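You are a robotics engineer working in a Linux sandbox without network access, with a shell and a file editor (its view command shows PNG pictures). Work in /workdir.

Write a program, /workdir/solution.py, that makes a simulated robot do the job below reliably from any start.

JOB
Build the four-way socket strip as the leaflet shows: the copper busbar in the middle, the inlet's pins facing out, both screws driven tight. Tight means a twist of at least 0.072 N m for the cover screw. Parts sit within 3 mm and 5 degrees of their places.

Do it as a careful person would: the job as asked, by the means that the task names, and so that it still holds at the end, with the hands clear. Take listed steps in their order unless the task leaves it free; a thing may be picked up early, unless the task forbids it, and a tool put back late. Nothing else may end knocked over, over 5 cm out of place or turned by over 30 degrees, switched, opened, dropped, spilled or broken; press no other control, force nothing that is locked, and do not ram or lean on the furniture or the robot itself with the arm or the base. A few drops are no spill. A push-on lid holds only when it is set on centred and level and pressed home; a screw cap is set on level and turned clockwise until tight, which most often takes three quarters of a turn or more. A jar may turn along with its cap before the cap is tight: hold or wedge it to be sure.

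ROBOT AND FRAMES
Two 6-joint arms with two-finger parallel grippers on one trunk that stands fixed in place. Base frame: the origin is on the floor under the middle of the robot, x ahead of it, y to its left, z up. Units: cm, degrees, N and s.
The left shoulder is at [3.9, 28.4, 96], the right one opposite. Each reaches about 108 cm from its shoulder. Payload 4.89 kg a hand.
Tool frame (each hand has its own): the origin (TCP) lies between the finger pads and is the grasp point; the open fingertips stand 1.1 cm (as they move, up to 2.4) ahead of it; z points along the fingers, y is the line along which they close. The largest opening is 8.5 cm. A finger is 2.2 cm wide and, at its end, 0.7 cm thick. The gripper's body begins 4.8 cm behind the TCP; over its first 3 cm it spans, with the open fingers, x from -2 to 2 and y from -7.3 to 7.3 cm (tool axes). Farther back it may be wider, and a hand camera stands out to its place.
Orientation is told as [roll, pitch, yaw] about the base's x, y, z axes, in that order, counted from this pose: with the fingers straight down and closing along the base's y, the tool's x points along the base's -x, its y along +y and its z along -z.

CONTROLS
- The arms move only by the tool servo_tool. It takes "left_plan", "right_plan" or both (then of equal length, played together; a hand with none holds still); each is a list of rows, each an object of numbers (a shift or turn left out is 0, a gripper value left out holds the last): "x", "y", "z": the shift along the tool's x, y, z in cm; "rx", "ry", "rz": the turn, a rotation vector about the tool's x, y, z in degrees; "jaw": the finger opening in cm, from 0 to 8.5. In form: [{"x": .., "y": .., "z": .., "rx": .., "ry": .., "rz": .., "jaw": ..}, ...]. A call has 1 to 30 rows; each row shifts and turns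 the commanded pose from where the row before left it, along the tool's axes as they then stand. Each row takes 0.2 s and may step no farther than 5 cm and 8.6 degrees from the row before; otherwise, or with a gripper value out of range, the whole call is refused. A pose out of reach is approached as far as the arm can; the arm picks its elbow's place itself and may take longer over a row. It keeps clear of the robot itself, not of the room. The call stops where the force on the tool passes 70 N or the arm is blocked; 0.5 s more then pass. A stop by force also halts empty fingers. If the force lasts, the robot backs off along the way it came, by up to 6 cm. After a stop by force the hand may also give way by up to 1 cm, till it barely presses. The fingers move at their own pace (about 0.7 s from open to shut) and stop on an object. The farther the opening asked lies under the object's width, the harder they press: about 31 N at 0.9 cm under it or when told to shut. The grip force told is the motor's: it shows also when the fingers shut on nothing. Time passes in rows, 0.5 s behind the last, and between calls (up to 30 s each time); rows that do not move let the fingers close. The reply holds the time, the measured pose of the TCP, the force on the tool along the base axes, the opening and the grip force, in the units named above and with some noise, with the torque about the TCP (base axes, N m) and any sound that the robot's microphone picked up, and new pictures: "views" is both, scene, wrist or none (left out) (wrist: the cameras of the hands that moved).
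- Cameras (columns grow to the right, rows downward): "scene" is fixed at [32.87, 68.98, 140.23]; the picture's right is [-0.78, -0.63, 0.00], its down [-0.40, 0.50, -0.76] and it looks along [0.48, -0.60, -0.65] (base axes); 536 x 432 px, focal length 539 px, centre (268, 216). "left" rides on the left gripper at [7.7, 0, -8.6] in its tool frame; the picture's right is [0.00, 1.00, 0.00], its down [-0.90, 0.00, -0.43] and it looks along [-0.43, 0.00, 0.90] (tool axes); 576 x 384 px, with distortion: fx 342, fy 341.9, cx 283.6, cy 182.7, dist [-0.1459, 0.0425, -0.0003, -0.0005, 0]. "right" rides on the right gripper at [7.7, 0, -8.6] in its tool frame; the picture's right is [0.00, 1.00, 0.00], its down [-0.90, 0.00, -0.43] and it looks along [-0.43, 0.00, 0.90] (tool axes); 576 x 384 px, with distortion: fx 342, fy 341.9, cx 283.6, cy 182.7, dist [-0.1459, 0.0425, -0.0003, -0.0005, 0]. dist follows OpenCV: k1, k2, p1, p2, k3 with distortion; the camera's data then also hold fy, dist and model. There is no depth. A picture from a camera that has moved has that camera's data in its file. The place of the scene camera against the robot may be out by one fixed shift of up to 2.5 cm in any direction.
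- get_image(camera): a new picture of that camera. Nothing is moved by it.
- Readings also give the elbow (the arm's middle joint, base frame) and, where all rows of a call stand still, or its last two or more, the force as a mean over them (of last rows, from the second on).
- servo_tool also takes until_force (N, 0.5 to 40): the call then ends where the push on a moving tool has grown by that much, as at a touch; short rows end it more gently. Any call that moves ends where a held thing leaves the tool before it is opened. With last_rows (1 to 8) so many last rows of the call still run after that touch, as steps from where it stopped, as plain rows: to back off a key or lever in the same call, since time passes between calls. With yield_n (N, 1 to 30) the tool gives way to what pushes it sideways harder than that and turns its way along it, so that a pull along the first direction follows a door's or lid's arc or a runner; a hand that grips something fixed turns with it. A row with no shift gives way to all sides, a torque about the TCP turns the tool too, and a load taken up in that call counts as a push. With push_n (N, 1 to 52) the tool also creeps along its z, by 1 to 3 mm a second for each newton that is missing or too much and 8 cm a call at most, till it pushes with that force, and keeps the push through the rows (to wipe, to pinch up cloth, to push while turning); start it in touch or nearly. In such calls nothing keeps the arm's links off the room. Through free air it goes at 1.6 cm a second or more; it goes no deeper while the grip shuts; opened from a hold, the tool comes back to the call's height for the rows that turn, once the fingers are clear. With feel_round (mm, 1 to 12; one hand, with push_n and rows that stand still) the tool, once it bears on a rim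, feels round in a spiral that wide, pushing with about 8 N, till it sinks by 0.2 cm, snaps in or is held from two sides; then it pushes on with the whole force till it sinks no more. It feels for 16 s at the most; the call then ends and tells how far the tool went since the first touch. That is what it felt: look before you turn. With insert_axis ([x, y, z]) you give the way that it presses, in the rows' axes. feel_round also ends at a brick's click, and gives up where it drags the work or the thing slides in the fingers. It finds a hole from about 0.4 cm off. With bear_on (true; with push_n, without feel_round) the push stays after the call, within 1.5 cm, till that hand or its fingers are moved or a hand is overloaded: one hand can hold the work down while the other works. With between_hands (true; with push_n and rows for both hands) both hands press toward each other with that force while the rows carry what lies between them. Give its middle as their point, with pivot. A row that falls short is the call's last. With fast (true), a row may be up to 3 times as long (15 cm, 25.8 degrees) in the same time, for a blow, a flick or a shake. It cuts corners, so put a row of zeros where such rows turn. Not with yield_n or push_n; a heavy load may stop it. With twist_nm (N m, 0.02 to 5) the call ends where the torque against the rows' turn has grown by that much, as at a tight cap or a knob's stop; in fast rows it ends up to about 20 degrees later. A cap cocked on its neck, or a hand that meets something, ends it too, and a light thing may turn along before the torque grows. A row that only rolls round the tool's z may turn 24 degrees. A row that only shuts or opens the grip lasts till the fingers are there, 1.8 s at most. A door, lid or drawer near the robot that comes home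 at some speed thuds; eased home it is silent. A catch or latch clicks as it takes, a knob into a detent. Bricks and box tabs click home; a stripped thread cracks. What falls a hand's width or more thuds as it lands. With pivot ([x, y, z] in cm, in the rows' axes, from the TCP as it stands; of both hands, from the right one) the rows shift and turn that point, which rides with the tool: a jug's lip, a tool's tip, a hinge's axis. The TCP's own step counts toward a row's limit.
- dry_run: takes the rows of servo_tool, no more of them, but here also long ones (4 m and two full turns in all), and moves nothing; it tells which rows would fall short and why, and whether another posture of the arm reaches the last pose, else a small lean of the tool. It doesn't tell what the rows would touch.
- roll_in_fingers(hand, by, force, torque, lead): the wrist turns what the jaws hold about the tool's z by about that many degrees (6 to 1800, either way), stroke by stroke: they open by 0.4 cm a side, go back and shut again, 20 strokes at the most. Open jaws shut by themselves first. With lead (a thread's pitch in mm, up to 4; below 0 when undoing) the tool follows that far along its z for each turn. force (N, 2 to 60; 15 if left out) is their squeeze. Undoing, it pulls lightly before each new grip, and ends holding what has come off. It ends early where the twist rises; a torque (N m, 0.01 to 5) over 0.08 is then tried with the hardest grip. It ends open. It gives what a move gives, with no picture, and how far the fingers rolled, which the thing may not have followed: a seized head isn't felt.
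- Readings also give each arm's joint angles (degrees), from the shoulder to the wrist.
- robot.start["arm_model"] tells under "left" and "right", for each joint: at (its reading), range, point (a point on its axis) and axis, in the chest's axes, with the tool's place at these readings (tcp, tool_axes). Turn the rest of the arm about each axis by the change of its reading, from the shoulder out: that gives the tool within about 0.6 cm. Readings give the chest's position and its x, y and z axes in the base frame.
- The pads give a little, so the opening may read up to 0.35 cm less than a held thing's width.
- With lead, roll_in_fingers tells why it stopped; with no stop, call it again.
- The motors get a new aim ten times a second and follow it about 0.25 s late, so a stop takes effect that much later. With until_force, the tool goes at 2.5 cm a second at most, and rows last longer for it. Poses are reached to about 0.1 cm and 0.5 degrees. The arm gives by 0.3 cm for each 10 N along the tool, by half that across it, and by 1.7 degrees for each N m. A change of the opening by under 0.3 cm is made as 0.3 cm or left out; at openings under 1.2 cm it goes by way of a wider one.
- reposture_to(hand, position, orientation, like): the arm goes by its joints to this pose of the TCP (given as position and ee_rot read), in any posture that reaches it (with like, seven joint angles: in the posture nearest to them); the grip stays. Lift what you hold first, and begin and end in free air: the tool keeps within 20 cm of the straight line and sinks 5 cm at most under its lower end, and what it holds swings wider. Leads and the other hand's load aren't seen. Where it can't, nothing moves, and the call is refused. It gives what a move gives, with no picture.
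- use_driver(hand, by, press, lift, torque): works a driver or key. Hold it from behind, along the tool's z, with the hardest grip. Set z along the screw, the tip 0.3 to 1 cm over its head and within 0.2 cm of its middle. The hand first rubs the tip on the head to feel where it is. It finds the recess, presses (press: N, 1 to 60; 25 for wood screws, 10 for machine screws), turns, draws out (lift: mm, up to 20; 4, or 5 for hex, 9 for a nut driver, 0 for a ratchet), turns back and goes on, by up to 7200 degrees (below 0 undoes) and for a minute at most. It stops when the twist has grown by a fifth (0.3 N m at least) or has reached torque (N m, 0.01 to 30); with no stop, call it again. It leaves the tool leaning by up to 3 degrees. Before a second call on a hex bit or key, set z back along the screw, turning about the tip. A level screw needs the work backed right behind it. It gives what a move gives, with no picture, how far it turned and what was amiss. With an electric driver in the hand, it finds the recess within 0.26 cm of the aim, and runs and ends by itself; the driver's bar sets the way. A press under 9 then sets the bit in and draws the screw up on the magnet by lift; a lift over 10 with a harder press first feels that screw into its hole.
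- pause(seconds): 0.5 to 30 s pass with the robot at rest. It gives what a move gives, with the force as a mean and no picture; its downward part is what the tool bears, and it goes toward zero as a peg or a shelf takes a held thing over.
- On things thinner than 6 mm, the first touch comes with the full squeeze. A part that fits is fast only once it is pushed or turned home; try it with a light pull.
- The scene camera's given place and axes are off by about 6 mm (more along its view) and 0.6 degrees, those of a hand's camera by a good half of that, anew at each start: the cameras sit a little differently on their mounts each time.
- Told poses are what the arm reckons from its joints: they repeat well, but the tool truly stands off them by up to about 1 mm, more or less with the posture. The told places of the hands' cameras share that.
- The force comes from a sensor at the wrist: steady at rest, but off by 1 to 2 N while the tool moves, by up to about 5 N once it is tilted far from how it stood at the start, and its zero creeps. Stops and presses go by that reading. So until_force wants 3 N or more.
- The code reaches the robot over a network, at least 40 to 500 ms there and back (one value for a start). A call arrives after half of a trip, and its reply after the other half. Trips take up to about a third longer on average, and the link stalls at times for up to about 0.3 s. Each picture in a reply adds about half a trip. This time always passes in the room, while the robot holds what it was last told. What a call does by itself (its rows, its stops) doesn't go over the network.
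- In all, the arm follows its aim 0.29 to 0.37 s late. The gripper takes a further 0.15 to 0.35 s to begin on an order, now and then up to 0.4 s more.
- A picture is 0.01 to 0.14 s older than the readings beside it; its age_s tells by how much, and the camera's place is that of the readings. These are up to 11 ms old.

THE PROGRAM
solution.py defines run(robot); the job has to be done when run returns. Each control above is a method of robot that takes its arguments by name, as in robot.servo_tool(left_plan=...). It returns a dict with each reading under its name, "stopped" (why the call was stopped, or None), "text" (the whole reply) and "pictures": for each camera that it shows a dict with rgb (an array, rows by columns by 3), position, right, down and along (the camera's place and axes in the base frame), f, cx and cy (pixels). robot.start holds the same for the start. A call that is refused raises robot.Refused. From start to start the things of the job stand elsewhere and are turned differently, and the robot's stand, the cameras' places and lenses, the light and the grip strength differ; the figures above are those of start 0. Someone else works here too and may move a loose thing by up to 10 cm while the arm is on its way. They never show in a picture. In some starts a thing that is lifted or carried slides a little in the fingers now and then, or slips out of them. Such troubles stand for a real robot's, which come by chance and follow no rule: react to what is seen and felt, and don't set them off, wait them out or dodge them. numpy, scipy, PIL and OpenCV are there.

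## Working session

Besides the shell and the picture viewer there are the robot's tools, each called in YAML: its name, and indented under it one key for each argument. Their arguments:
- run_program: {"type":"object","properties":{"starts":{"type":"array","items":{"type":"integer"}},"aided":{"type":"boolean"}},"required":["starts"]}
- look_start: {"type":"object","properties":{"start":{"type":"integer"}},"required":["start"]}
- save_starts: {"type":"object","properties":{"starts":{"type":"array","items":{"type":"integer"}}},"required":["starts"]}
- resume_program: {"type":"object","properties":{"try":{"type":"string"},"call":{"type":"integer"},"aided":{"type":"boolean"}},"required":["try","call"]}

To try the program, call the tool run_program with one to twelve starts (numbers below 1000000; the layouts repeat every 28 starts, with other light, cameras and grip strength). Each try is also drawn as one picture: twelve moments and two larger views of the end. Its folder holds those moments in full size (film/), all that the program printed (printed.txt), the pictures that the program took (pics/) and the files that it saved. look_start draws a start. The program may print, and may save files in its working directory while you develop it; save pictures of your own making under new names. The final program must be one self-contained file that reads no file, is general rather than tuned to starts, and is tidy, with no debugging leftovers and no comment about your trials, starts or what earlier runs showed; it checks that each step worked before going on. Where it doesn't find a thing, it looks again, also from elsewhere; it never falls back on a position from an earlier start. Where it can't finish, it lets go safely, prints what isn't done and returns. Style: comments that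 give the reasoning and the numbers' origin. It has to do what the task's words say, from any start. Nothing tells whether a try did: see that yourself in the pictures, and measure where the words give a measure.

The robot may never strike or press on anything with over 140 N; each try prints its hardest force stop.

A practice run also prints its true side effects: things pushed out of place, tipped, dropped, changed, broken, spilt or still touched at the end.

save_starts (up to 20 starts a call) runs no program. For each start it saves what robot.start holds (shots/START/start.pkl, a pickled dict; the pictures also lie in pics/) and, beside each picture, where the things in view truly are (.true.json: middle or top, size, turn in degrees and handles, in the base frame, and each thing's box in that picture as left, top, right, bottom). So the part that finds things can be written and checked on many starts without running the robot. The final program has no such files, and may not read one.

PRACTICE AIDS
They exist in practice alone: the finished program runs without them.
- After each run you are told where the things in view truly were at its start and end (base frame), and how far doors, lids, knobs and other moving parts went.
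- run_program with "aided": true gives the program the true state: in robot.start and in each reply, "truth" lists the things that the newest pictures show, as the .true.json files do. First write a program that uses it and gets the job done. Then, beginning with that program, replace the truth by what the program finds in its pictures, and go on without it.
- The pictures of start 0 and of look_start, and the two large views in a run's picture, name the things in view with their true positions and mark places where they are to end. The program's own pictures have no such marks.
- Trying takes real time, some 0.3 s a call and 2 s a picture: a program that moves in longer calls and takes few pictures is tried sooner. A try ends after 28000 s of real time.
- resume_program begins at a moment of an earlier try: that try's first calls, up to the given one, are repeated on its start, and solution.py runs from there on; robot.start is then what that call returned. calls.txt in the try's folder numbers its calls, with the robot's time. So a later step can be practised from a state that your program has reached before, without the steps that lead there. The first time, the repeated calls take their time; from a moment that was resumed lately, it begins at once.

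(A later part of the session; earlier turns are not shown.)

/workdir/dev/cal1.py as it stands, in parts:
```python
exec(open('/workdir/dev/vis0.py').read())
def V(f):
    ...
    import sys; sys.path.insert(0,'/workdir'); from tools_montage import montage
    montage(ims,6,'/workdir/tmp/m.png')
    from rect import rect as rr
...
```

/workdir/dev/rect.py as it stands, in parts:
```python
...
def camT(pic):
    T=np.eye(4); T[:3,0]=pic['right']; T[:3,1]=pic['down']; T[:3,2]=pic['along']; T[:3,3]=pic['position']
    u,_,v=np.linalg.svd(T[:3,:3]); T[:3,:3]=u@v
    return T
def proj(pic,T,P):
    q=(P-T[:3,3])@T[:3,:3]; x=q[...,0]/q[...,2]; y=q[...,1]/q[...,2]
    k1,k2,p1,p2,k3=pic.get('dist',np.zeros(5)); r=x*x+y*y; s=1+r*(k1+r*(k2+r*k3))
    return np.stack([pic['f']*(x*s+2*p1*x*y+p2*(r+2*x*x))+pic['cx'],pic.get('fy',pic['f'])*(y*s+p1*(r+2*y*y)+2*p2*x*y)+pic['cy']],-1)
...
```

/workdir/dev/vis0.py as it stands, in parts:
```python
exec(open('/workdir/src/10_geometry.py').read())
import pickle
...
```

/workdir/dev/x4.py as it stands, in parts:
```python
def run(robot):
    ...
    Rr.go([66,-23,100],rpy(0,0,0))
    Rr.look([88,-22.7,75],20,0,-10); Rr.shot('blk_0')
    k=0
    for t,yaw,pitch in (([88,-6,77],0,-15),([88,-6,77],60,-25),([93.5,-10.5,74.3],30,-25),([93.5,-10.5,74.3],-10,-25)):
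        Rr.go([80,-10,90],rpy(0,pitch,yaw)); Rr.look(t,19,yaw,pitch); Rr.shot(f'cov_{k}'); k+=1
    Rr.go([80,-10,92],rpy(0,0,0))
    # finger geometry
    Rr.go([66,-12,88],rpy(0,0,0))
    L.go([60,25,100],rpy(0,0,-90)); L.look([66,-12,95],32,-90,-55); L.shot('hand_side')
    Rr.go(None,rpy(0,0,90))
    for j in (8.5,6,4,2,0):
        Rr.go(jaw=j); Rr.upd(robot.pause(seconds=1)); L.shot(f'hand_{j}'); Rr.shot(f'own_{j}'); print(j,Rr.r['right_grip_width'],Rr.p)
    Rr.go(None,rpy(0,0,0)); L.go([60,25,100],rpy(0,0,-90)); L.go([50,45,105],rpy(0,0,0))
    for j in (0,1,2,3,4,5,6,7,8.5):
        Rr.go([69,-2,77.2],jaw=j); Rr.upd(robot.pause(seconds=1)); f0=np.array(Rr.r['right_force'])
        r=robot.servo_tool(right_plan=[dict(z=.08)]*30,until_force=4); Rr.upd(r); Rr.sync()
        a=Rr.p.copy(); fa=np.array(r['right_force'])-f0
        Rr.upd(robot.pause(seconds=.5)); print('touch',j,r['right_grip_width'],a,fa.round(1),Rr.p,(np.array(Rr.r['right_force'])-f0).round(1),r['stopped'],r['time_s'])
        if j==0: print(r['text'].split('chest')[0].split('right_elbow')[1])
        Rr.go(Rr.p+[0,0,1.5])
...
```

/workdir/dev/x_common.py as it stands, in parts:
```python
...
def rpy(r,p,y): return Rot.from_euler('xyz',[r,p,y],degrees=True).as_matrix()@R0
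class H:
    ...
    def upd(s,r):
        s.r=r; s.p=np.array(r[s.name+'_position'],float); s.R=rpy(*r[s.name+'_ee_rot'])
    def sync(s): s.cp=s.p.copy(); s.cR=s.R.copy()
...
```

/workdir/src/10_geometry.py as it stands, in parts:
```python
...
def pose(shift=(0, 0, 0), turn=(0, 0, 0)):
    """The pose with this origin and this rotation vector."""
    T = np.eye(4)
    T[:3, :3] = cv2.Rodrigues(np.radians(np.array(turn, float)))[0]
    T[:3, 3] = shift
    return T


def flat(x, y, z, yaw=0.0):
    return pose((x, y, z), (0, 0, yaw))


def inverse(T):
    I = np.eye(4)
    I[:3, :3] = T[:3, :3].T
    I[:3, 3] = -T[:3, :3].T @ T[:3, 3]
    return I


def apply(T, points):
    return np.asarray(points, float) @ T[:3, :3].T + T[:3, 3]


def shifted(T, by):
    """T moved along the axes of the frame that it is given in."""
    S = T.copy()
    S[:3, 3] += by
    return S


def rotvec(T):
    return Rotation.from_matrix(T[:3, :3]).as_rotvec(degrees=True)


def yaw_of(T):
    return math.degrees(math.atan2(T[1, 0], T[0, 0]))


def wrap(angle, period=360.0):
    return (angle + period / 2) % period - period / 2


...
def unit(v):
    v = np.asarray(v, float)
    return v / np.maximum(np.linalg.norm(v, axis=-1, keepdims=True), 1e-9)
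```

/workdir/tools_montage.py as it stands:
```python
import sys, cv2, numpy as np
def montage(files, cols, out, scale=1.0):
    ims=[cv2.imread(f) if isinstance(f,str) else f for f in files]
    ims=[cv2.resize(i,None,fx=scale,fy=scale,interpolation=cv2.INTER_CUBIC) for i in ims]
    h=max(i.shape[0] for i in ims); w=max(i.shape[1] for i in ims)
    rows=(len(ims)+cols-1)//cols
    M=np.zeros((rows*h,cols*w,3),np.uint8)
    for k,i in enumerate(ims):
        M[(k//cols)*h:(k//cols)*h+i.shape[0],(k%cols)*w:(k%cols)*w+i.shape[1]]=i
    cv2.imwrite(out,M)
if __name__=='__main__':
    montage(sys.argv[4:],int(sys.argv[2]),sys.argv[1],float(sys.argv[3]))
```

```bash
cd /workdir; cat dev/rect.py; cat > dev/handrect.py <<'E'
import sys; sys.path.insert(0,'/workdir/dev')
from rect import *
from x_common import rpy
exec(open('/workdir/src/10_geometry.py').read())
def hr(f,axis,off,sc=28):
    d=pickle.load(open(f'/workdir/runs/010_start0/{f}.pkl','rb')); pic=d['pic']; L=d['last']
    name='right' if np.linalg.norm(np.array(L['right_position'])-d['p'])>1 else 'left'
    T=np.eye(4); T[:3,:3]=rpy(*L[name+'_ee_rot']); T[:3,3]=L[name+'_position']
    C=camT(pic)@(pose((.363,.088,.12),(-.135,.046,.136)) if name=='right' else pose((-0.19,0.34,-0.45),(0.42,-0.2,-0.77)))
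    print(f,name,L[name+'_grip_width'],apply(inverse(T),C[:3,3]).round(1))
    A,Z=np.meshgrid(np.arange(-11,11,1/sc),np.arange(-26,4,1/sc))
    P=np.stack([A,np.full_like(A,off),Z] if axis=='x' else [np.full_like(A,off),A,Z],-1)
    uv=proj(pic,C,apply(T,P)).astype(np.float32)
    im=cv2.remap(pic['rgb'][:,:,::-1].copy(),uv[...,0],uv[...,1],cv2.INTER_CUBIC)
    im=np.clip(255*(im/255.)**.5,0,255).astype(np.uint8)
    for a in range(-10,11,2):
        cv2.line(im,(int((a+11)*sc),0),(int((a+11)*sc),12),(0,255,255)); cv2.putText(im,str(a),(int((a+11)*sc)-8,26),0,.4,(0,255,255))
        for z in range(-24,4,2): cv2.circle(im,(int((a+11)*sc),int((z+26)*sc)),1,(0,0,255),-1)
    for z in range(-24,4,2): cv2.putText(im,str(z),(0,int((z+26)*sc)+4),0,.4,(0,255,255))
    return im
cv2.imwrite('/workdir/tmp/m.png',np.hstack([hr('hand_side','x',0),hr('hand_8.5','y',0),hr('hand_2','y',0)]))
E
python3 dev/handrect.py
```

```text
import numpy as np, cv2, pickle
from scipy.spatial.transform import Rotation as Rot
def camT(pic):
    T=np.eye(4); T[:3,0]=pic['right']; T[:3,1]=pic['down']; T[:3,2]=pic['along']; T[:3,3]=pic['position']
    u,_,v=np.linalg.svd(T[:3,:3]); T[:3,:3]=u@v
    return T
def proj(pic,T,P):
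    q=(P-T[:3,3])@T[:3,:3]; x=q[...,0]/q[...,2]; y=q[...,1]/q[...,2]
    k1,k2,p1,p2,k3=pic.get('dist',np.zeros(5)); r=x*x+y*y; s=1+r*(k1+r*(k2+r*k3))
    return np.stack([pic['f']*(x*s+2*p1*x*y+p2*(r+2*x*x))+pic['cx'],pic.get('fy',pic['f'])*(y*s+p1*(r+2*y*y)+2*p2*x*y)+pic['cy']],-1)
def rect(pic,T,c,yaw,z,xr,yr,s=50):
    X,Y=np.meshgrid(np.arange(xr[0],xr[1],1/s),np.arange(yr[1],yr[0],-1/s)); a=np.radians(yaw)
    P=np.stack([c[0]+X*np.cos(a)-Y*np.sin(a),c[1]+X*np.sin(a)+Y*np.cos(a),np.full_like(X,z)],-1)
    uv=proj(pic,T,P).astype(np.float32)
    im=cv2.remap(pic['rgb'][:,:,::-1].copy(),uv[...,0],uv[...,1],cv2.INTER_CUBIC)
    for x in range(int(np.ceil(xr[0])),int(xr[1])+1):
        u=int((x-xr[0])*s); cv2.line(im,(u,0),(u,10),(0,255,255),1); cv2.putText(im,str(x),(u+2,20),0,.4,(0,255,255))
    for y in range(int(np.ceil(yr[0])),int(yr[1])+1):
        v=int((yr[1]-y)*s); cv2.line(im,(0,v),(10,v),(0,255,255),1); cv2.putText(im,str(y),(12,v+4),0,.4,(0,255,255))
    return im
hand_side right 8.52 [ -0.3  31.4 -12.4]
hand_8.5 right 8.52 [ -0.3  31.4 -12.4]
hand_2 right 8.52 [ -0.3  31.4 -12.4]
```

View /workdir/tmp/m.png

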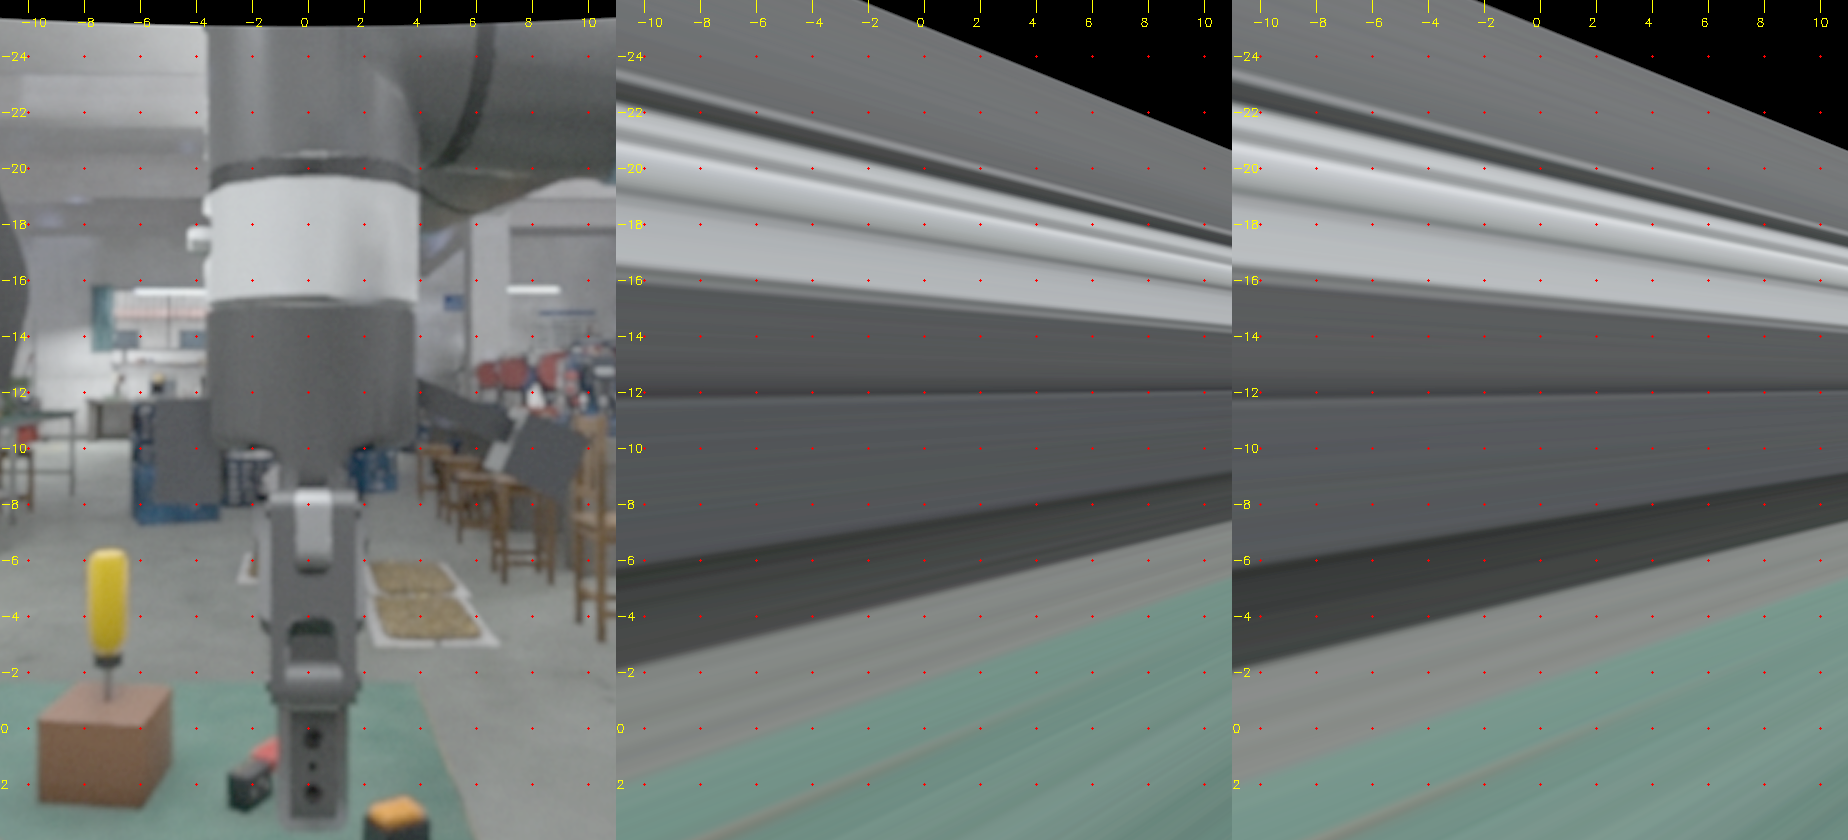

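```bash
cd /workdir; sed -i "s/np.hstack(\[hr('hand_side','x',0),hr('hand_8.5','y',0),hr('hand_2','y',0)\])/np.hstack([hr('hand_8.5','x',0)[330:],hr('hand_4','x',0)[330:],hr('hand_0','x',0)[330:]])/" dev/handrect.py; python3 dev/handrect.py
```

```text
hand_8.5 right 8.52 [ -0.3  31.4 -12.4]
hand_4 right 8.52 [ -0.3  31.4 -12.4]
hand_0 right 8.52 [ -0.3  31.4 -12.4]
```

View /workdir/tmp/m.png

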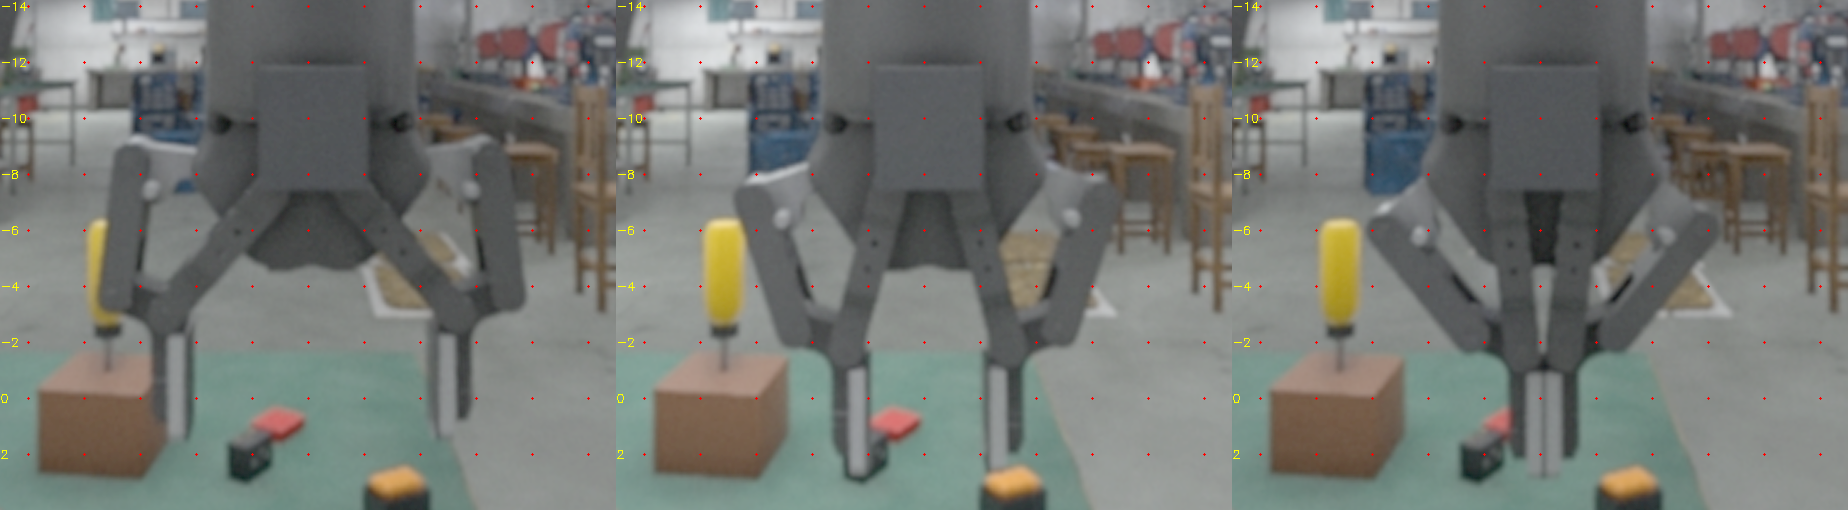

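```bash
cd /workdir; cat > dev/crop.py <<'E'
import sys; sys.path.insert(0,'/workdir/dev'); sys.path.insert(0,'/workdir')
from rect import *
from tools_montage import montage
def crop(f,P,half=50,k=4,g=.6):
    pic=pickle.load(open(f,'rb'))['pic']; u=proj(pic,camT(pic),np.array(P,float))
    im=cv2.getRectSubPix(pic['rgb'][:,:,::-1].copy(),(2*half,2*half),(float(u[0]),float(u[1])))
    im=cv2.resize(im,None,fx=k,fy=k,interpolation=cv2.INTER_CUBIC)
    return np.clip(255*(im/255.)**g,0,255).astype(np.uint8)
if __name__=='__main__':
    R='/workdir/runs/005_start0/'
    l=[crop(R+f'ins_{k}.pkl',(68.8,16.4,75.1),64,3) for k in range(5)]+[crop(R+f'bus_{k}.pkl',(85.8,28.8,74.8),96,2) for k in range(3)]+[crop(R+f'shut_{k}.pkl',(76.5,-22,74.5),48,4) for k in range(2)]+[crop(R+f'inlet_{k}.pkl',(69.5,-35.9,75.2),48,4) for k in range(4)]+[crop(R+'rack.pkl',(68,37.6,75),192,1)]
    montage(l,5,'/workdir/tmp/m.png')
E
python3 dev/crop.py
```

```text
(no output)
```

View /workdir/tmp/m.png

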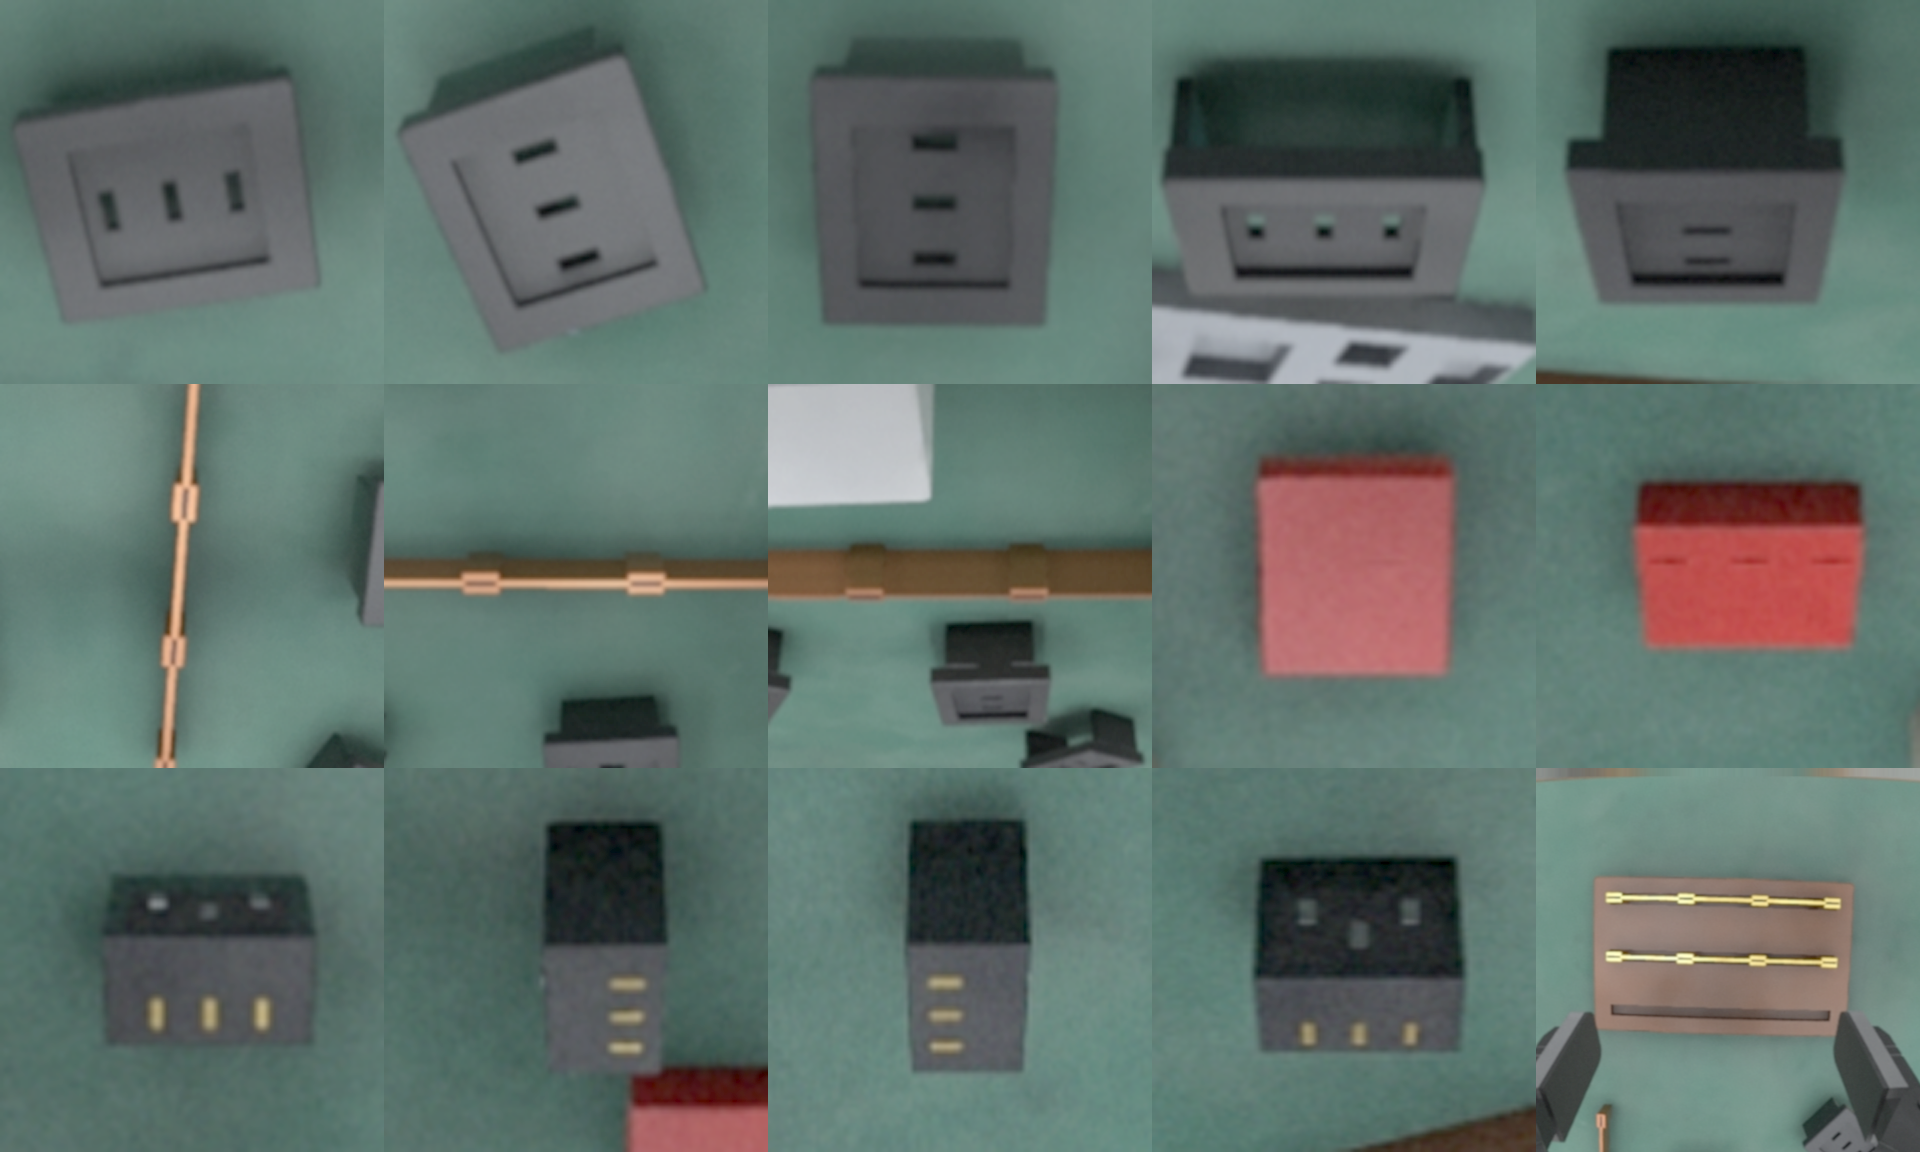

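```bash
cd /workdir
cat > src/20_shapes.py <<'E'

# ---------------------------------------------------------------------------------------------
# Shapes: upright prisms, from which edges, coloured spots and collision boxes are drawn
# ---------------------------------------------------------------------------------------------


def oblong(sx, sy, x=0.0, y=0.0):
    return np.array([[-sx, -sy], [sx, -sy], [sx, sy], [-sx, sy]]) / 2 + (x, y)


def disc(diameter, x=0.0, y=0.0, corners=20):
    angle = np.arange(corners) * 2 * np.pi / corners
    return diameter / 2 * np.c_[np.cos(angle), np.sin(angle)] + (x, y)


def sides(outline):
    """Start, end and outward normal of each side of an anticlockwise outline."""
    ends = np.roll(outline, -1, axis=0)
    along = unit(ends - outline)
    return list(zip(outline, ends, np.c_[along[:, 1], -along[:, 0], np.zeros(len(along))]))


class Shape:
    """`prisms` are (outline, foot, top, colour); `holes` are (outline, height of the rim)."""

    def __init__(self, prisms, holes=(), spacing=0.12):
        self.prisms, self.spacing = prisms, spacing
        self.solids, edges = [], []
        for outline, foot, top, _ in prisms:
            walls = sides(outline)
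            normals = np.array([n for _, _, n in walls])
            self.solids.append((np.vstack([normals, UP, -UP]),
                                np.r_[(normals[:, :2] * outline).sum(1), top, -foot]))
            for k, (a, b, n) in enumerate(walls):
                edges += self._edge([*a, top], [*b, top], n, UP)
                edges += self._edge([*a, foot], [*b, foot], n, -UP)
                edges += self._edge([*a, foot], [*a, top], n, normals[k - 1], smooth=len(walls) > 8)
        for outline, rim in holes:
            for a, b, n in sides(outline):
                edges += self._edge([*a, rim], [*b, rim], UP, UP, brighter=n)
        edges = np.array(edges)
        edges = edges[~self._buried(edges)]
        self.points, self.tangents, self.face1, self.face2, self.brighter = np.split(edges[:, :15], 5, 1)
        self.smooth = edges[:, 15] > 0

    def _edge(self, a, b, face1, face2, smooth=False, brighter=(0, 0, 0)):
        a, b = np.array(a, float), np.array(b, float)
        count = max(1, round(np.linalg.norm(b - a) / self.spacing))
        return [np.r_[a + (k + 0.5) / count * (b - a), unit(b - a), face1, face2, brighter, smooth]
                for k in range(count)]

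    def _buried(self, edges):
        """Where two prisms join, an edge of one is no edge of the whole."""
        points, face1, face2 = edges[:, :3], edges[:, 6:9], edges[:, 9:12]
        return self.contains(points + 0.02 * face1 - 0.01 * face2) | self.contains(points + 0.02 * face2 - 0.01 * face1)

    def contains(self, points):
        return np.any([(points @ normals.T < offsets).all(1) for normals, offsets in self.solids], axis=0)

    def hides(self, points, eye):
        """Which lines of sight from `points` to `eye` pass through the shape."""
        hidden = np.zeros(len(points), bool)
        for normals, offsets in self.solids:
            gap, rate = offsets - 0.02 - points @ normals.T, (eye - points) @ normals.T + 1e-12
            enter = np.where(rate < 0, gap / rate, 0).max(1)
            leave = np.where(rate > 0, gap / rate, 1).min(1)
            hidden |= np.maximum(enter, 0) < np.minimum(leave, 1)
        return hidden

    def visible(self, eye):
        """Indices of the edge points seen from `eye`; a round wall shows only its outline."""
        sight = eye - self.points
        front1, front2 = (sight * self.face1).sum(1) > 0, (sight * self.face2).sum(1) > 0
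        seen = np.flatnonzero(np.where(self.smooth, front1 != front2, front1 | front2))
        return seen[~self.hides(self.points[seen], eye)]
E
cat > dev/lib0.py <<'E'
import pickle
def tip_reach(width): return 2.40-(5.7-math.sqrt(5.7**2-((width-1.3)/2)**2))
SOCK=(-1.8,2.6,7.0,11.4)
BASE=Shape([(oblong(32,5.4),0,1,'')]+[(disc(1.2,x),1,3.4,'') for x in (-6.2,14.8)],
  [(oblong(1.66,2.86,-15),1),(oblong(1.46,1.26,-12.2,1.3),1),(oblong(1.46,1.66,-12.2,-1.3),1),(oblong(2.26,3.06,-9.2),1),(disc(1.26,-6.2,-1.7),1)]
  +[(oblong(14.26,.66,4.8,y),1) for y in (-1.4,0,1.4)]+[(oblong(3.06,.36,x,y),1) for x in SOCK for y in (-2.2,2.2)]+[(disc(.44,x),3.4) for x in (-6.2,14.8)],.2)
BUS=Shape([(oblong(14.2,.25),0,1.6,'')]+[(oblong(1.0,.6,x),0,1.6,'') for x in (-6.6,-2.2,2.2,6.6)])
INS=Shape([(oblong(4,4.7),1.8,2.3,'')]+[(oblong(3,.3,0,y),0,1.8,'') for y in (-2.2,2.2)],[(oblong(2.66,3.06),2.3)])
SHUT=Shape([(oblong(2.6,3),0,.9,'')])
INLET=Shape([(oblong(1.6,2.8),0,2.4,'')])
SURGE=Shape([(oblong(1.4,1.2),0,2.2,'')])
CUT=Shape([(oblong(1.4,1.6),0,2.6,''),(disc(.7),2.6,3.7,'')])
ROCK=Shape([(oblong(2.2,3),0,3.1,''),(oblong(1.7,2.5),3.1,3.8,'')])
LENS=Shape([(disc(1.2),0,2.3,''),(disc(.76),2.3,3.4,'')])
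def fingers(w):
    t=tip_reach(w); l=[]
    for s in (-1,1):
        l+=[(oblong(2.5,1.0,0,s*(w/2+.35)),t-3.9,t+.15,''),(oblong(2,1.0,0,s*(w/2+1.1)),t-3.9,t-.4,''),(oblong(3.6,4,0,s*(w/2+1.6)),t-6,t-3.4,'')]
    l.append((oblong(4.4,16),-9,min(t-5.5,-4.4),''))
    return Shape(l,spacing=10)
def rpy(r,p,y):
    T=np.eye(4); T[:3,:3]=Rotation.from_euler('xyz',[r,p,y],degrees=True).as_matrix(); return T@FINGERS_DOWN
def down(x,y,z,yaw=0,pitch=0): return shifted(rpy(0,pitch,yaw),(x,y,z))
def camT(pic):
    T=np.eye(4); u,_,v=np.linalg.svd(np.c_[pic['right'],pic['down'],pic['along']]); T[:3,:3]=u@v; T[:3,3]=pic['position']; return T
class View:
    def __init__(s,pic,mount,width):
        s.pic=pic; s.told=camT(pic); s.tool=s.told@inverse(mount); s.mount=mount; s.width=width
        s.img=cv2.GaussianBlur(pic['rgb'].astype(np.float32),(0,0),0.7); s.fing=fingers(width); s.occ=[]
    def pixels(s,q):
        pic=s.pic; z=np.maximum(q[...,2],0.1); x=q[...,0]/z; y=q[...,1]/z
        k1,k2,p1,p2,k3=pic.get('dist',np.zeros(5)); r=np.minimum(x*x+y*y,2.0); g=1+r*(k1+r*(k2+r*k3))
        return np.stack([pic['f']*(x*g+2*p1*x*y+p2*(r+2*x*x))+pic['cx'],pic.get('fy',pic['f'])*(y*g+p1*(r+2*y*y)+2*p2*x*y)+pic['cy']],-1)
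    def seen(s,shape,C,D):
        i=shape.visible(inverse(C)[:3,3]); M=s.mount@D
        i=i[~s.fing.hides(apply(M@C,shape.points[i]),M[:3,3])]
        for sh,T in s.occ:
            if sh is not shape:
                K=inverse(T)@s.told@D; i=i[~sh.hides(apply(K@C,shape.points[i]),K[:3,3])]
        return i
    def match(s,shape,C,reach,D):
        i=s.seen(shape,C,D); uv=s.pixels(apply(C,shape.points[i]))
        ok=(uv[:,0]>reach+3)&(uv[:,0]<573-reach)&(uv[:,1]>reach+3)&(uv[:,1]<381-reach)
        i,uv=i[ok],uv[ok]
        if len(i)==0: return i,uv,uv,np.zeros(0)
        t=unit(s.pixels(apply(C,shape.points[i]+.01*shape.tangents[i]))-uv); n=np.c_[-t[:,1],t[:,0]]
        sign=np.sign(((s.pixels(apply(C,shape.points[i]+.01*shape.brighter[i]))-uv)*n).sum(1))
        off=np.arange(-reach-1,reach+1.01,.5); prof=0
        for a in (-1,0,1):
            g=(uv[:,None]+off[None,:,None]*n[:,None]+a*t[:,None]).astype(np.float32)
            prof=prof+cv2.remap(s.img,g[...,0],g[...,1],cv2.INTER_CUBIC)/3
        d=prof[:,2:]-prof[:,:-2]; mag=np.linalg.norm(d,axis=2)
        mag=np.where(sign[:,None]==0,mag,np.maximum(sign[:,None]*d.sum(2)/1.732,0)); off=off[1:-1]
        m=mag[:,1:-1]; peak=(m>=mag[:,:-2])&(m>mag[:,2:])
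        j=np.argmax(peak*np.sqrt(m)*np.exp(-.5*(off[1:-1]/reach)**2),1)+1; r=np.arange(len(i))
        a,b,c=mag[r,j-1],mag[r,j],mag[r,j+1]
        at=off[j]+.5*np.clip(.5*(a-c)/np.minimum(a-2*b+c,-1e-6),-1,1)
        return i,uv+at[:,None]*n,n,peak[r,j-1]*np.clip((b-2)/8,0,1)
def fit(shape,views,place,sigma,reaches=(6,4,3,2,2,2)):
    """place(x,view)->(world pose, cam correction)"""
    sigma=np.array(sigma,float); x=np.zeros(len(sigma))
    def C(x,v):
        T,D=place(x,v); return inverse(v.told@D)@T
    for reach in reaches:
        M=[v.match(shape,C(x,v),reach,place(x,v)[1]) for v in views]
        def res(x): return np.concatenate([((v.pixels(apply(C(x,v),shape.points[i]))-t)*n).sum(1) for v,(i,t,n,w) in zip(views,M)])
        w0=np.concatenate([m[3] for m in M]); r=res(x)
        J=np.array([(res(x+e*1e-3)-r)/1e-3 for e in np.eye(len(x))]).T; dx=np.zeros(len(x))
        for it in range(6):
            w=w0/(1+((r+J@dx)/(reach*.25))**2)
            dx=np.linalg.solve(J.T@(J*w[:,None])+np.diag(1/sigma**2),-J.T@(w*r)-x/sigma**2)
        x=x+dx
    r=res(x)
    return x,float(((np.abs(r)<.7)*(w0>.3)).mean()) if len(r) else 0
def refit(shape,views,T,D,sigma=(.3,.3,1e-4,1e-4,1e-4,3),reaches=(8,6,4,3,2,2)):
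    x,q=fit(shape,views,lambda x,v:(T@pose(x[:3],x[3:]),D),sigma,reaches); return T@pose(x[:3],x[3:]),q
def draw(v,items,D,scale=2):
    im=cv2.resize(v.pic['rgb'][:,:,::-1],None,fx=scale,fy=scale,interpolation=cv2.INTER_CUBIC)
    for shape,T in items:
        C=inverse(v.told@D)@T
        for u in v.pixels(apply(C,shape.points[v.seen(shape,C,D)])): cv2.circle(im,tuple(int(round(a)) for a in ((u+.5)*scale-.5)*16),10,(0,255,255),-1,cv2.LINE_AA,4)
    return im
def fmt(T): return np.round(np.r_[T[:3,3],rotvec(T)],3).tolist()
CAL={'left':pose((.363,.088,.12),(-.135,.046,.136)),'right':pose((-0.19,0.34,-0.45),(0.42,-0.2,-0.77))}
class Hand:
    def __init__(s,robot,name):
        s.robot,s.name=robot,name; s.read(robot.start); s.aim=s.at.copy(); s.D=CAL[name]
        st=pickle.load(open('/workdir/shots/0/start.pkl','rb'))
        s.mount=inverse(down(*st[name+'_position']))@camT(st['pictures'][name])
    def read(s,r):
        s.r=r; s.at=shifted(rpy(*r[s.name+'_ee_rot']),r[s.name+'_position']); s.width=r[s.name+'_grip_width']; s.force=np.array(r[s.name+'_force'])
    def line(s,a,b,step=4.5,turn=8):
        rv=rotvec(inverse(a)@b); d=b[:3,3]-a[:3,3]; n=max(1,math.ceil(np.linalg.norm(d)/step),math.ceil(np.linalg.norm(rv)/turn))
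        return [shifted(a@pose(turn=rv*k/n),d*k/n) for k in range(1,n+1)]
    def play(s,poses,jaw=None,**kw):
        rows=[]
        for P in poses:
            D=inverse(s.aim)@P; rows.append(dict(zip(('x','y','z','rx','ry','rz'),map(float,np.r_[D[:3,3],rotvec(D)])))); s.aim=P
        if jaw is not None: rows[0]['jaw']=jaw
        while rows:
            r=s.robot.servo_tool(**{s.name+'_plan':rows[:30]},**kw); rows=rows[30:]; s.read(r)
            if r['stopped'] or 'out of reach' in r['text'] or 'push_n' in kw: s.aim=s.at.copy(); break
        return r
    def go(s,*goals,jaw=None,step=4.5,turn=8,**kw):
        P=[s.aim]
        for g in goals: P+=s.line(P[-1],g,step,turn)
        return s.play(P[1:],jaw,**kw)
    def jaw(s,w): return s.play([s.aim],w)
    def look(s,tag=None):
        pic=s.robot.get_image(camera=s.name)['pictures'][s.name]
        if tag: pickle.dump(dict(pic=pic,width=s.width,mount=s.mount,at=s.at),open(tag+'.pkl','wb')); cv2.imwrite(tag+'.png',pic['rgb'][:,:,::-1].copy())
        return View(pic,s.mount,s.width)
    def extra(s):
        std=('time_s','left_','right_','chest','left joints','right joints')
        return [l for l in s.r['text'].split('\n') if not l.startswith(std)]
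    def say(s,tag=''): print(tag,'t',s.r['time_s'],'p',s.at[:3,3].round(2),'F',s.force,'w',s.width,s.r[s.name+'_grip_force'],s.extra())
    def settle(s,goal,tol=.02,tries=5):
        want=goal.copy()
        for k in range(tries):
            s.go(shifted(want,(0,0,1.5)),want,step=1.0)
            e=s.at[:3,3]-goal[:3,3]
            if np.linalg.norm(e[:2])<tol: break
            want=shifted(want,-e)
        return k,e
def load(f):
    d=pickle.load(open(f,'rb')); return View(d['pic'],d['mount'],d['width'])
E
cat > dev/e1.py <<'E'
def run(robot):
    np.set_printoptions(suppress=True,precision=3,linewidth=150)
    L,R=Hand(robot,'left'),Hand(robot,'right')
    R.go(down(55,-48,104))
    base=flat(76.9,6.6,74,-95); bus=flat(85.8,28.8,74,-3)
    tr=[t for t in robot.start['truth']]
    for t in tr:
        if 'copper' in t['name']: print(t); bus=flat(t['middle'][0],t['middle'][1],74,t['turn'])
    yaw=wrap(yaw_of(bus),180)
    grip=lambda T,z: T@shifted(FINGERS_DOWN,(0,0,z))
    bus=flat(*bus[:3,3],yaw)
    L.go(grip(bus,9),jaw=4); v1=L.look('b1'); L.go(grip(bus,5.5)); v2=L.look('b2')
    bus,q=refit(BUS,[v1,v2],bus,L.D); print('bus',fmt(bus),q)
    g=grip(bus,1.6-.55+2.4)
    L.go(shifted(g,(0,0,1.5)),jaw=2); L.go(g,step=.5); L.say('down'); L.look('b3'); L.jaw(0); L.say('shut'); L.look('b4')
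    held=inverse(L.at)@bus
    L.go(shifted(g,(0,0,5))); L.say('up'); v=L.look('b5')
    T,q=refit(BUS,[v],v.tool@held,L.D,(.3,.3,.02,1,.3,2)); print('inhand',fmt(inverse(held)@inverse(v.tool)@T),q)
    held=inverse(v.tool)@T
    goal=base@flat(4.8,0,1.0)
    L.go(shifted(goal@inverse(held),(0,0,5))); L.go(shifted(goal@inverse(held),(0,0,1))); v=L.look('b6'); v.occ=[(BUS,v.tool@held)]
    base,q=refit(BASE,[v],base,L.D,(.3,.3,.1,.2,.2,2)); print('base',fmt(base),q)
    cv2.imwrite('d6.png',draw(v,[(BASE,base),(BUS,v.tool@held)],L.D))
    goal=flat(*apply(base,(4.8,0,1.0)),yaw_of(base))
    H=goal@inverse(held)
    # repeatability
    for k in range(6):
        L.go(shifted(H,(0,0,2)),shifted(H,(0,0,.3)),step=1); print('rep',(L.at[:3,3]-H[:3,3]))
    for k in range(6):
        L.go(shifted(H,(1.5,1,2)),shifted(H,(0,0,.3)),step=1); print('rep2',(L.at[:3,3]-H[:3,3]))
    for d in (.02,.04,.06,.08,.1,-.05):
        L.go(shifted(H,(1.5,1,2)),shifted(H,(d,d,.3)),step=1); print('rep3',d,(L.at[:3,3]-H[:3,3]))
    for d in (.02,.04,.06,.08,.1,-.05):
        L.go(shifted(H,(d,d,2)),shifted(H,(d,d,.3)),step=1); print('rep4',d,(L.at[:3,3]-H[:3,3]))
    for off in (0,.05,.1,.15,-.1,.25):
        G=goal@flat(0,off,.3)@inverse(held)
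        print('settle',L.settle(G))
        L.go(shifted(L.aim,(0,0,-1.3)),step=.08,until_force=5); L.say(f'off {off}')
        print('   rel',fmt(inverse(goal)@L.at@held))
        v=L.look(f'off{off}'); v.occ=[(BUS,v.tool@held)]
        b,q=refit(BASE,[v],base,L.D,(.3,.3,.1,.2,.2,2)); T,q2=refit(BUS,[v],v.tool@held,L.D,(.3,.3,.02,1,.3,2)); print('   seen',fmt(inverse(b)@T),q,q2,'base moved',fmt(inverse(base)@b))
        L.go(shifted(L.aim,(0,0,1.5)))
        base=b; goal=flat(*apply(base,(4.8,0,1.0)),yaw_of(base))
    G=goal@flat(0.1,.15,.1)@inverse(held); L.settle(G)
    L.play([L.aim]*3,push_n=10,feel_round=3); L.say('feel'); print('   rel',fmt(inverse(goal)@L.at@held))
    v=L.look('feel'); v.occ=[(BUS,v.tool@held)]
    b,q=refit(BASE,[v],base,L.D,(.3,.3,.1,.2,.2,2)); T,q2=refit(BUS,[v],v.tool@held,L.D,(.3,.3,.02,1,.3,2)); print('   seen',fmt(inverse(b)@T),q,q2,'base moved',fmt(inverse(base)@b))
    L.jaw(1.2); L.say('open'); L.go(shifted(L.aim,(0,0,5))); L.look('end')
E
python3 - <<'E'
import json
print(json.load(open('/workdir/shots/0/pics/000_scene.true.json')))
E
```

```text
{'time_s': 0.0, 'things': [{'name': 'strip base', 'centre': [76.9, 6.6, 75.7], 'size': [32.0, 5.4, 3.4], 'yaw': -95.0, 'tilt': 0, 'foot_top_z': [74.0, 77.4], 'box': [216, 164, 352, 264]}, {'name': 'brass busbar', 'centre': [64.5, 37.6, 75.2], 'size': [14.2, 0.6, 1.6], 'yaw': -92.0, 'tilt': 0, 'foot_top_z': [74.4, 76.0], 'box': [189, 318, 261, 389]}, {'name': 'copper busbar', 'centre': [85.8, 28.8, 74.8], 'size': [14.2, 0.6, 1.6], 'yaw': 176.0, 'tilt': 0, 'foot_top_z': [74.0, 75.6], 'box': [141, 232, 198, 279]}, {'name': 'brass busbar', 'centre': [68.1, 37.6, 75.2], 'size': [14.2, 0.6, 1.6], 'yaw': -92.0, 'tilt': 0, 'foot_top_z': [74.4, 76.0], 'box': [170, 306, 243, 374]}, {'name': 'socket insert',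 'centre': [80.8, 46.0, 75.1], 'size': [4.0, 4.7, 2.3], 'yaw': 136.0, 'tilt': 0, 'foot_top_z': [74.0, 76.3], 'box': [87, 315, 124, 347]}, {'name': 'safety shutter', 'centre': [67.9, -41.9, 74.5], 'size': [2.6, 3.0, 1.0], 'yaw': -32.0, 'tilt': 0, 'foot_top_z': [74.0, 75.0], 'box': [435, 117, 453, 128]}, {'name': 'socket insert', 'centre': [84.9, 36.0, 75.1], 'size': [4.0, 4.7, 2.3], 'yaw': 180.0, 'tilt': 0, 'foot_top_z': [74.0, 76.3], 'box': [120, 262, 159, 297]}, {'name': 'safety shutter', 'centre': [62.6, 7.9, 74.5], 'size': [2.6, 3.0, 1.0], 'yaw': -84.0, 'tilt': 0, 'foot_top_z': [74.0, 75.0], 'box': [338, 239, 361, 257]}, {'name': 'socket insert', 'centre': [68.8, 16.4, 75.1], 'size': [4.0, 4.7, 2.3], 'yaw': 10.0, 'tilt': 0, 'foot_top_z': [74.0, 76.3], 'box': [275, 240, 309, 273]}, {'name': 'safety shutter', 'centre': [105.0, -25.4, 74.5], 'size': [2.6, 3.0, 1.0], 'yaw': -93.0, 'tilt': 0, 'foot_top_z': [74.0, 75.0], 'box': [273, 97, 283, 107]}, {'name': 'socket insert', 'centre': [94.5, 35.2, 75.1], 'size': [4.0, 4.7, 2.3], 'yaw': -29.0, 'tilt': 0, 'foot_top_z': [74.0, 76.3], 'box': [89, 236, 122, 266]}, {'name': 'safety shutter', 'centre': [76.5, -22.0, 74.5], 'size': [2.6, 3.0, 1.0], 'yaw': -64.0, 'tilt': 0, 'foot_top_z': [74.0, 75.0], 'box': [361, 141, 367, 151]}, {'name': 'power inlet', 'centre': [69.5, -35.9, 75.2], 'size': [1.6, 2.8, 2.4], 'yaw': -32.0, 'tilt': 0, 'foot_top_z': [74.0, 76.4], 'box': [419, 121, 435, 135]}, {'name': 'overload cutout', 'centre': [81.6, -24.0, 75.8], 'size': [1.4, 1.6, 3.7], 'yaw': 178.0, 'tilt': 0, 'foot_top_z': [74.0, 77.7], 'box': [349, 122, 358, 140]}, {'name': 'surge block', 'centre': [62.7, -6.9, 75.1], 'size': [1.4, 1.2, 2.2], 'yaw': 127.0, 'tilt': 0, 'foot_top_z': [74.0, 76.2], 'box': [387, 196, 396, 210]}, {'name': 'rocker unit',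 'centre': [61.2, -27.6, 75.9], 'size': [2.2, 3.0, 3.8], 'yaw': -62.0, 'tilt': 0, 'foot_top_z': [74.0, 77.8], 'box': [437, 145, 455, 165]}]}
```

```bash
cd /workdir; python3 - <<'E'
s=open('dev/e1.py').read()
a=s.index("    tr=[t"); b=s.index("    yaw=wrap")
s=s[:a]+s[b:]
s=s.replace('flat(85.8,28.8,74,-3)','flat(85.8,28.8,74,-4)')
open('dev/e1.py','w').write(s)
E
cat src/10_geometry.py src/20_shapes.py dev/lib0.py dev/e1.py > solution.py; python3 -c "exec(open('solution.py').read()); print(len(BASE.points),len(BUS.points))"
```

```text
2216 732
```

run_program:
  starts: [0]

```text
start 0: the program ran to its end; ended at 189 s after 97 calls; force stops 0; side effects: none; picture: runs/011_start0/film.png
truly, at the start (base frame, cm): strip base middle [76.9, 6.6, 75.7], turned -95.0 degrees; brass busbar middle [64.5, 37.6, 75.2], turned -92.0 degrees; copper busbar middle [85.8, 28.8, 74.8], turned 176.0 degrees; brass busbar middle [68.1, 37.6, 75.2], turned -92.0 degrees; socket insert middle [80.8, 46.0, 75.1], turned 136.0 degrees; safety shutter middle [67.9, -41.9, 74.5], turned -32.0 degrees; socket insert middle [84.9, 36.0, 75.1], turned 180.0 degrees; safety shutter middle [62.6, 7.9, 74.5], turned -84.0 degrees; socket insert middle [68.8, 16.4, 75.1], turned 10.0 degrees; safety shutter middle [105.0, -25.4, 74.5], turned -93.0 degrees; socket insert middle [94.5, 35.2, 75.1], turned -29.0 degrees; safety shutter middle [76.5, -22.0, 74.5], turned -64.0 degrees; power inlet middle [69.5, -35.9, 75.2], turned -32.0 degrees; overload cutout middle [81.6, -24.0, 75.8], turned 178.0 degrees; surge block middle [62.7, -6.9, 75.1], turned 127.0 degrees; rocker unit middle [61.2, -27.6, 75.9], turned -62.0 degrees
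truly, at the end (base frame, cm): strip base middle [76.8, 6.6, 75.7], turned -96.0 degrees; brass busbar middle [64.5, 37.6, 75.2], turned -92.0 degrees; copper busbar middle [74.7, 1.9, 75.4], turned 84.0 degrees; brass busbar middle [68.1, 37.6, 75.2], turned -92.0 degrees; socket insert middle [80.8, 46.0, 75.1], turned 136.0 degrees; safety shutter middle [67.9, -41.9, 74.5], turned -32.0 degrees; socket insert middle [84.9, 36.0, 75.1], turned 180.0 degrees; safety shutter middle [62.6, 7.9, 74.5], turned -84.0 degrees; socket insert middle [68.8, 16.4, 75.1], turned 10.0 degrees; safety shutter middle [105.0, -25.4, 74.5], turned -93.0 degrees; socket insert middle [94.5, 35.2, 75.1], turned -29.0 degrees; safety shutter middle [76.5, -22.0, 74.5], turned -64.0 degrees; power inlet middle [69.5, -35.9, 75.2], turned -32.0 degrees; overload cutout middle [81.6, -24.0, 75.8], turned 178.0 degrees; surge block middle [62.7, -6.9, 75.1], turned 127.0 degrees; rocker unit middle [61.2, -27.6, 75.9], turned -62.0 degrees
.16 24.2 ["stopped in row 17 (left hand): the force on the tool changed by as much as was asked; the commanded pose now lies on the row's line, as far along as the tool got"]
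   rel [0.049, 0.114, -0.635, 0.177, 0.005, 0.122]
   seen [4.901, 0.043, 0.345, -0.152, 0.207, 0.374] 0.9440715883668904 0.6212121212121212 base moved [0.013, -0.02, 0.006, -0.011, -0.009, -0.091]
settle (4, array([0.008, 0.051, 0.018]))
off 0.1 t 113.1 p [76.38  1.83 77.87] F [-0.2 -0.4  0.3] w 0.16 24.4 ["stopped in row 17 (left hand): the force on the tool changed by as much as was asked; the commanded pose now lies on the row's line, as far along as the tool got"]
   rel [-0.023, 0.126, -0.632, 0.177, 0.005, 0.214]
   seen [4.86, 0.043, 0.338, -0.137, 0.2, 0.352] 0.945823927765237 0.6111111111111112 base moved [-0.003, 0.003, -0.004, -0.0, 0.0, 0.006]
settle (4, array([0.004, 0.013, 0.012]))
off 0.15 t 126.4 p [76.41  1.79 78.49] F [0.1 0.2 0.8] w 0.16 24.5 ["stopped in row 9 (left hand): the force on the tool changed by as much as was asked; the commanded pose now lies on the row's line, as far along as the tool got"]
   rel [-0.012, 0.145, -0.008, -0.019, 0.506, -0.292]
   seen [4.902, 0.105, 0.967, 0.099, 0.516, 0.048] 0.9709821428571429 0.5647058823529412 base moved [-0.021, 0.003, 0.019, -0.011, -0.021, -0.015]
settle (4, array([-0.021,  0.048, -0.059]))
off -0.1 t 139.8 p [76.18  1.89 78.56] F [0.  0.3 1.4] w 0.16 24.6 ["stopped in row 8 (left hand): the force on the tool changed by as much as was asked; the commanded pose now lies on the row's line, as far along as the tool got"]
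   rel [-0.027, -0.096, 0.041, -0.024, -0.194, -0.277]
   seen [4.85, -0.205, 1.033, -0.483, -0.04, -0.297] 0.9706546275395034 0.6130653266331658 base moved [-0.006, 0.01, 0.008, 0.006, -0.003, -0.027]
settle (4, array([0.002, 0.007, 0.044]))
off 0.25 t 154.7 p [76.56  1.89 77.47] F [-0.4  0.   1. ] w 0.0 24.6 []
   rel [-0.052, 0.274, -1.056, -0.024, -0.294, 0.25]
   seen [4.791, 0.041, -0.052, 0.031, -0.327, 0.118] 0.7980997624703088 0.45454545454545453 base moved [0.01, -0.001, -0.005, -0.02, 0.035, 0.036]
feel t 184.1 p [76.54  1.68 77.46] F [1.  3.6 8.8] w 0.0 25.0 ['the left tool went since the first touch: [0.07, -0.04, -0.01]']
   rel [0.137, 0.29, -1.058, 0.277, -0.095, 0.314]
   seen [4.783, 0.227, -0.062, 0.519, -0.214, 0.149] 0.7488151658767772 0.441747572815534 base moved [0.004, 0.023, -0.009, -0.042, 0.003, -0.002]
open t 186.8 p [76.54  1.68 77.53] F [ 1.6 -0.1  2.5] w 1.16 0.0 []
```

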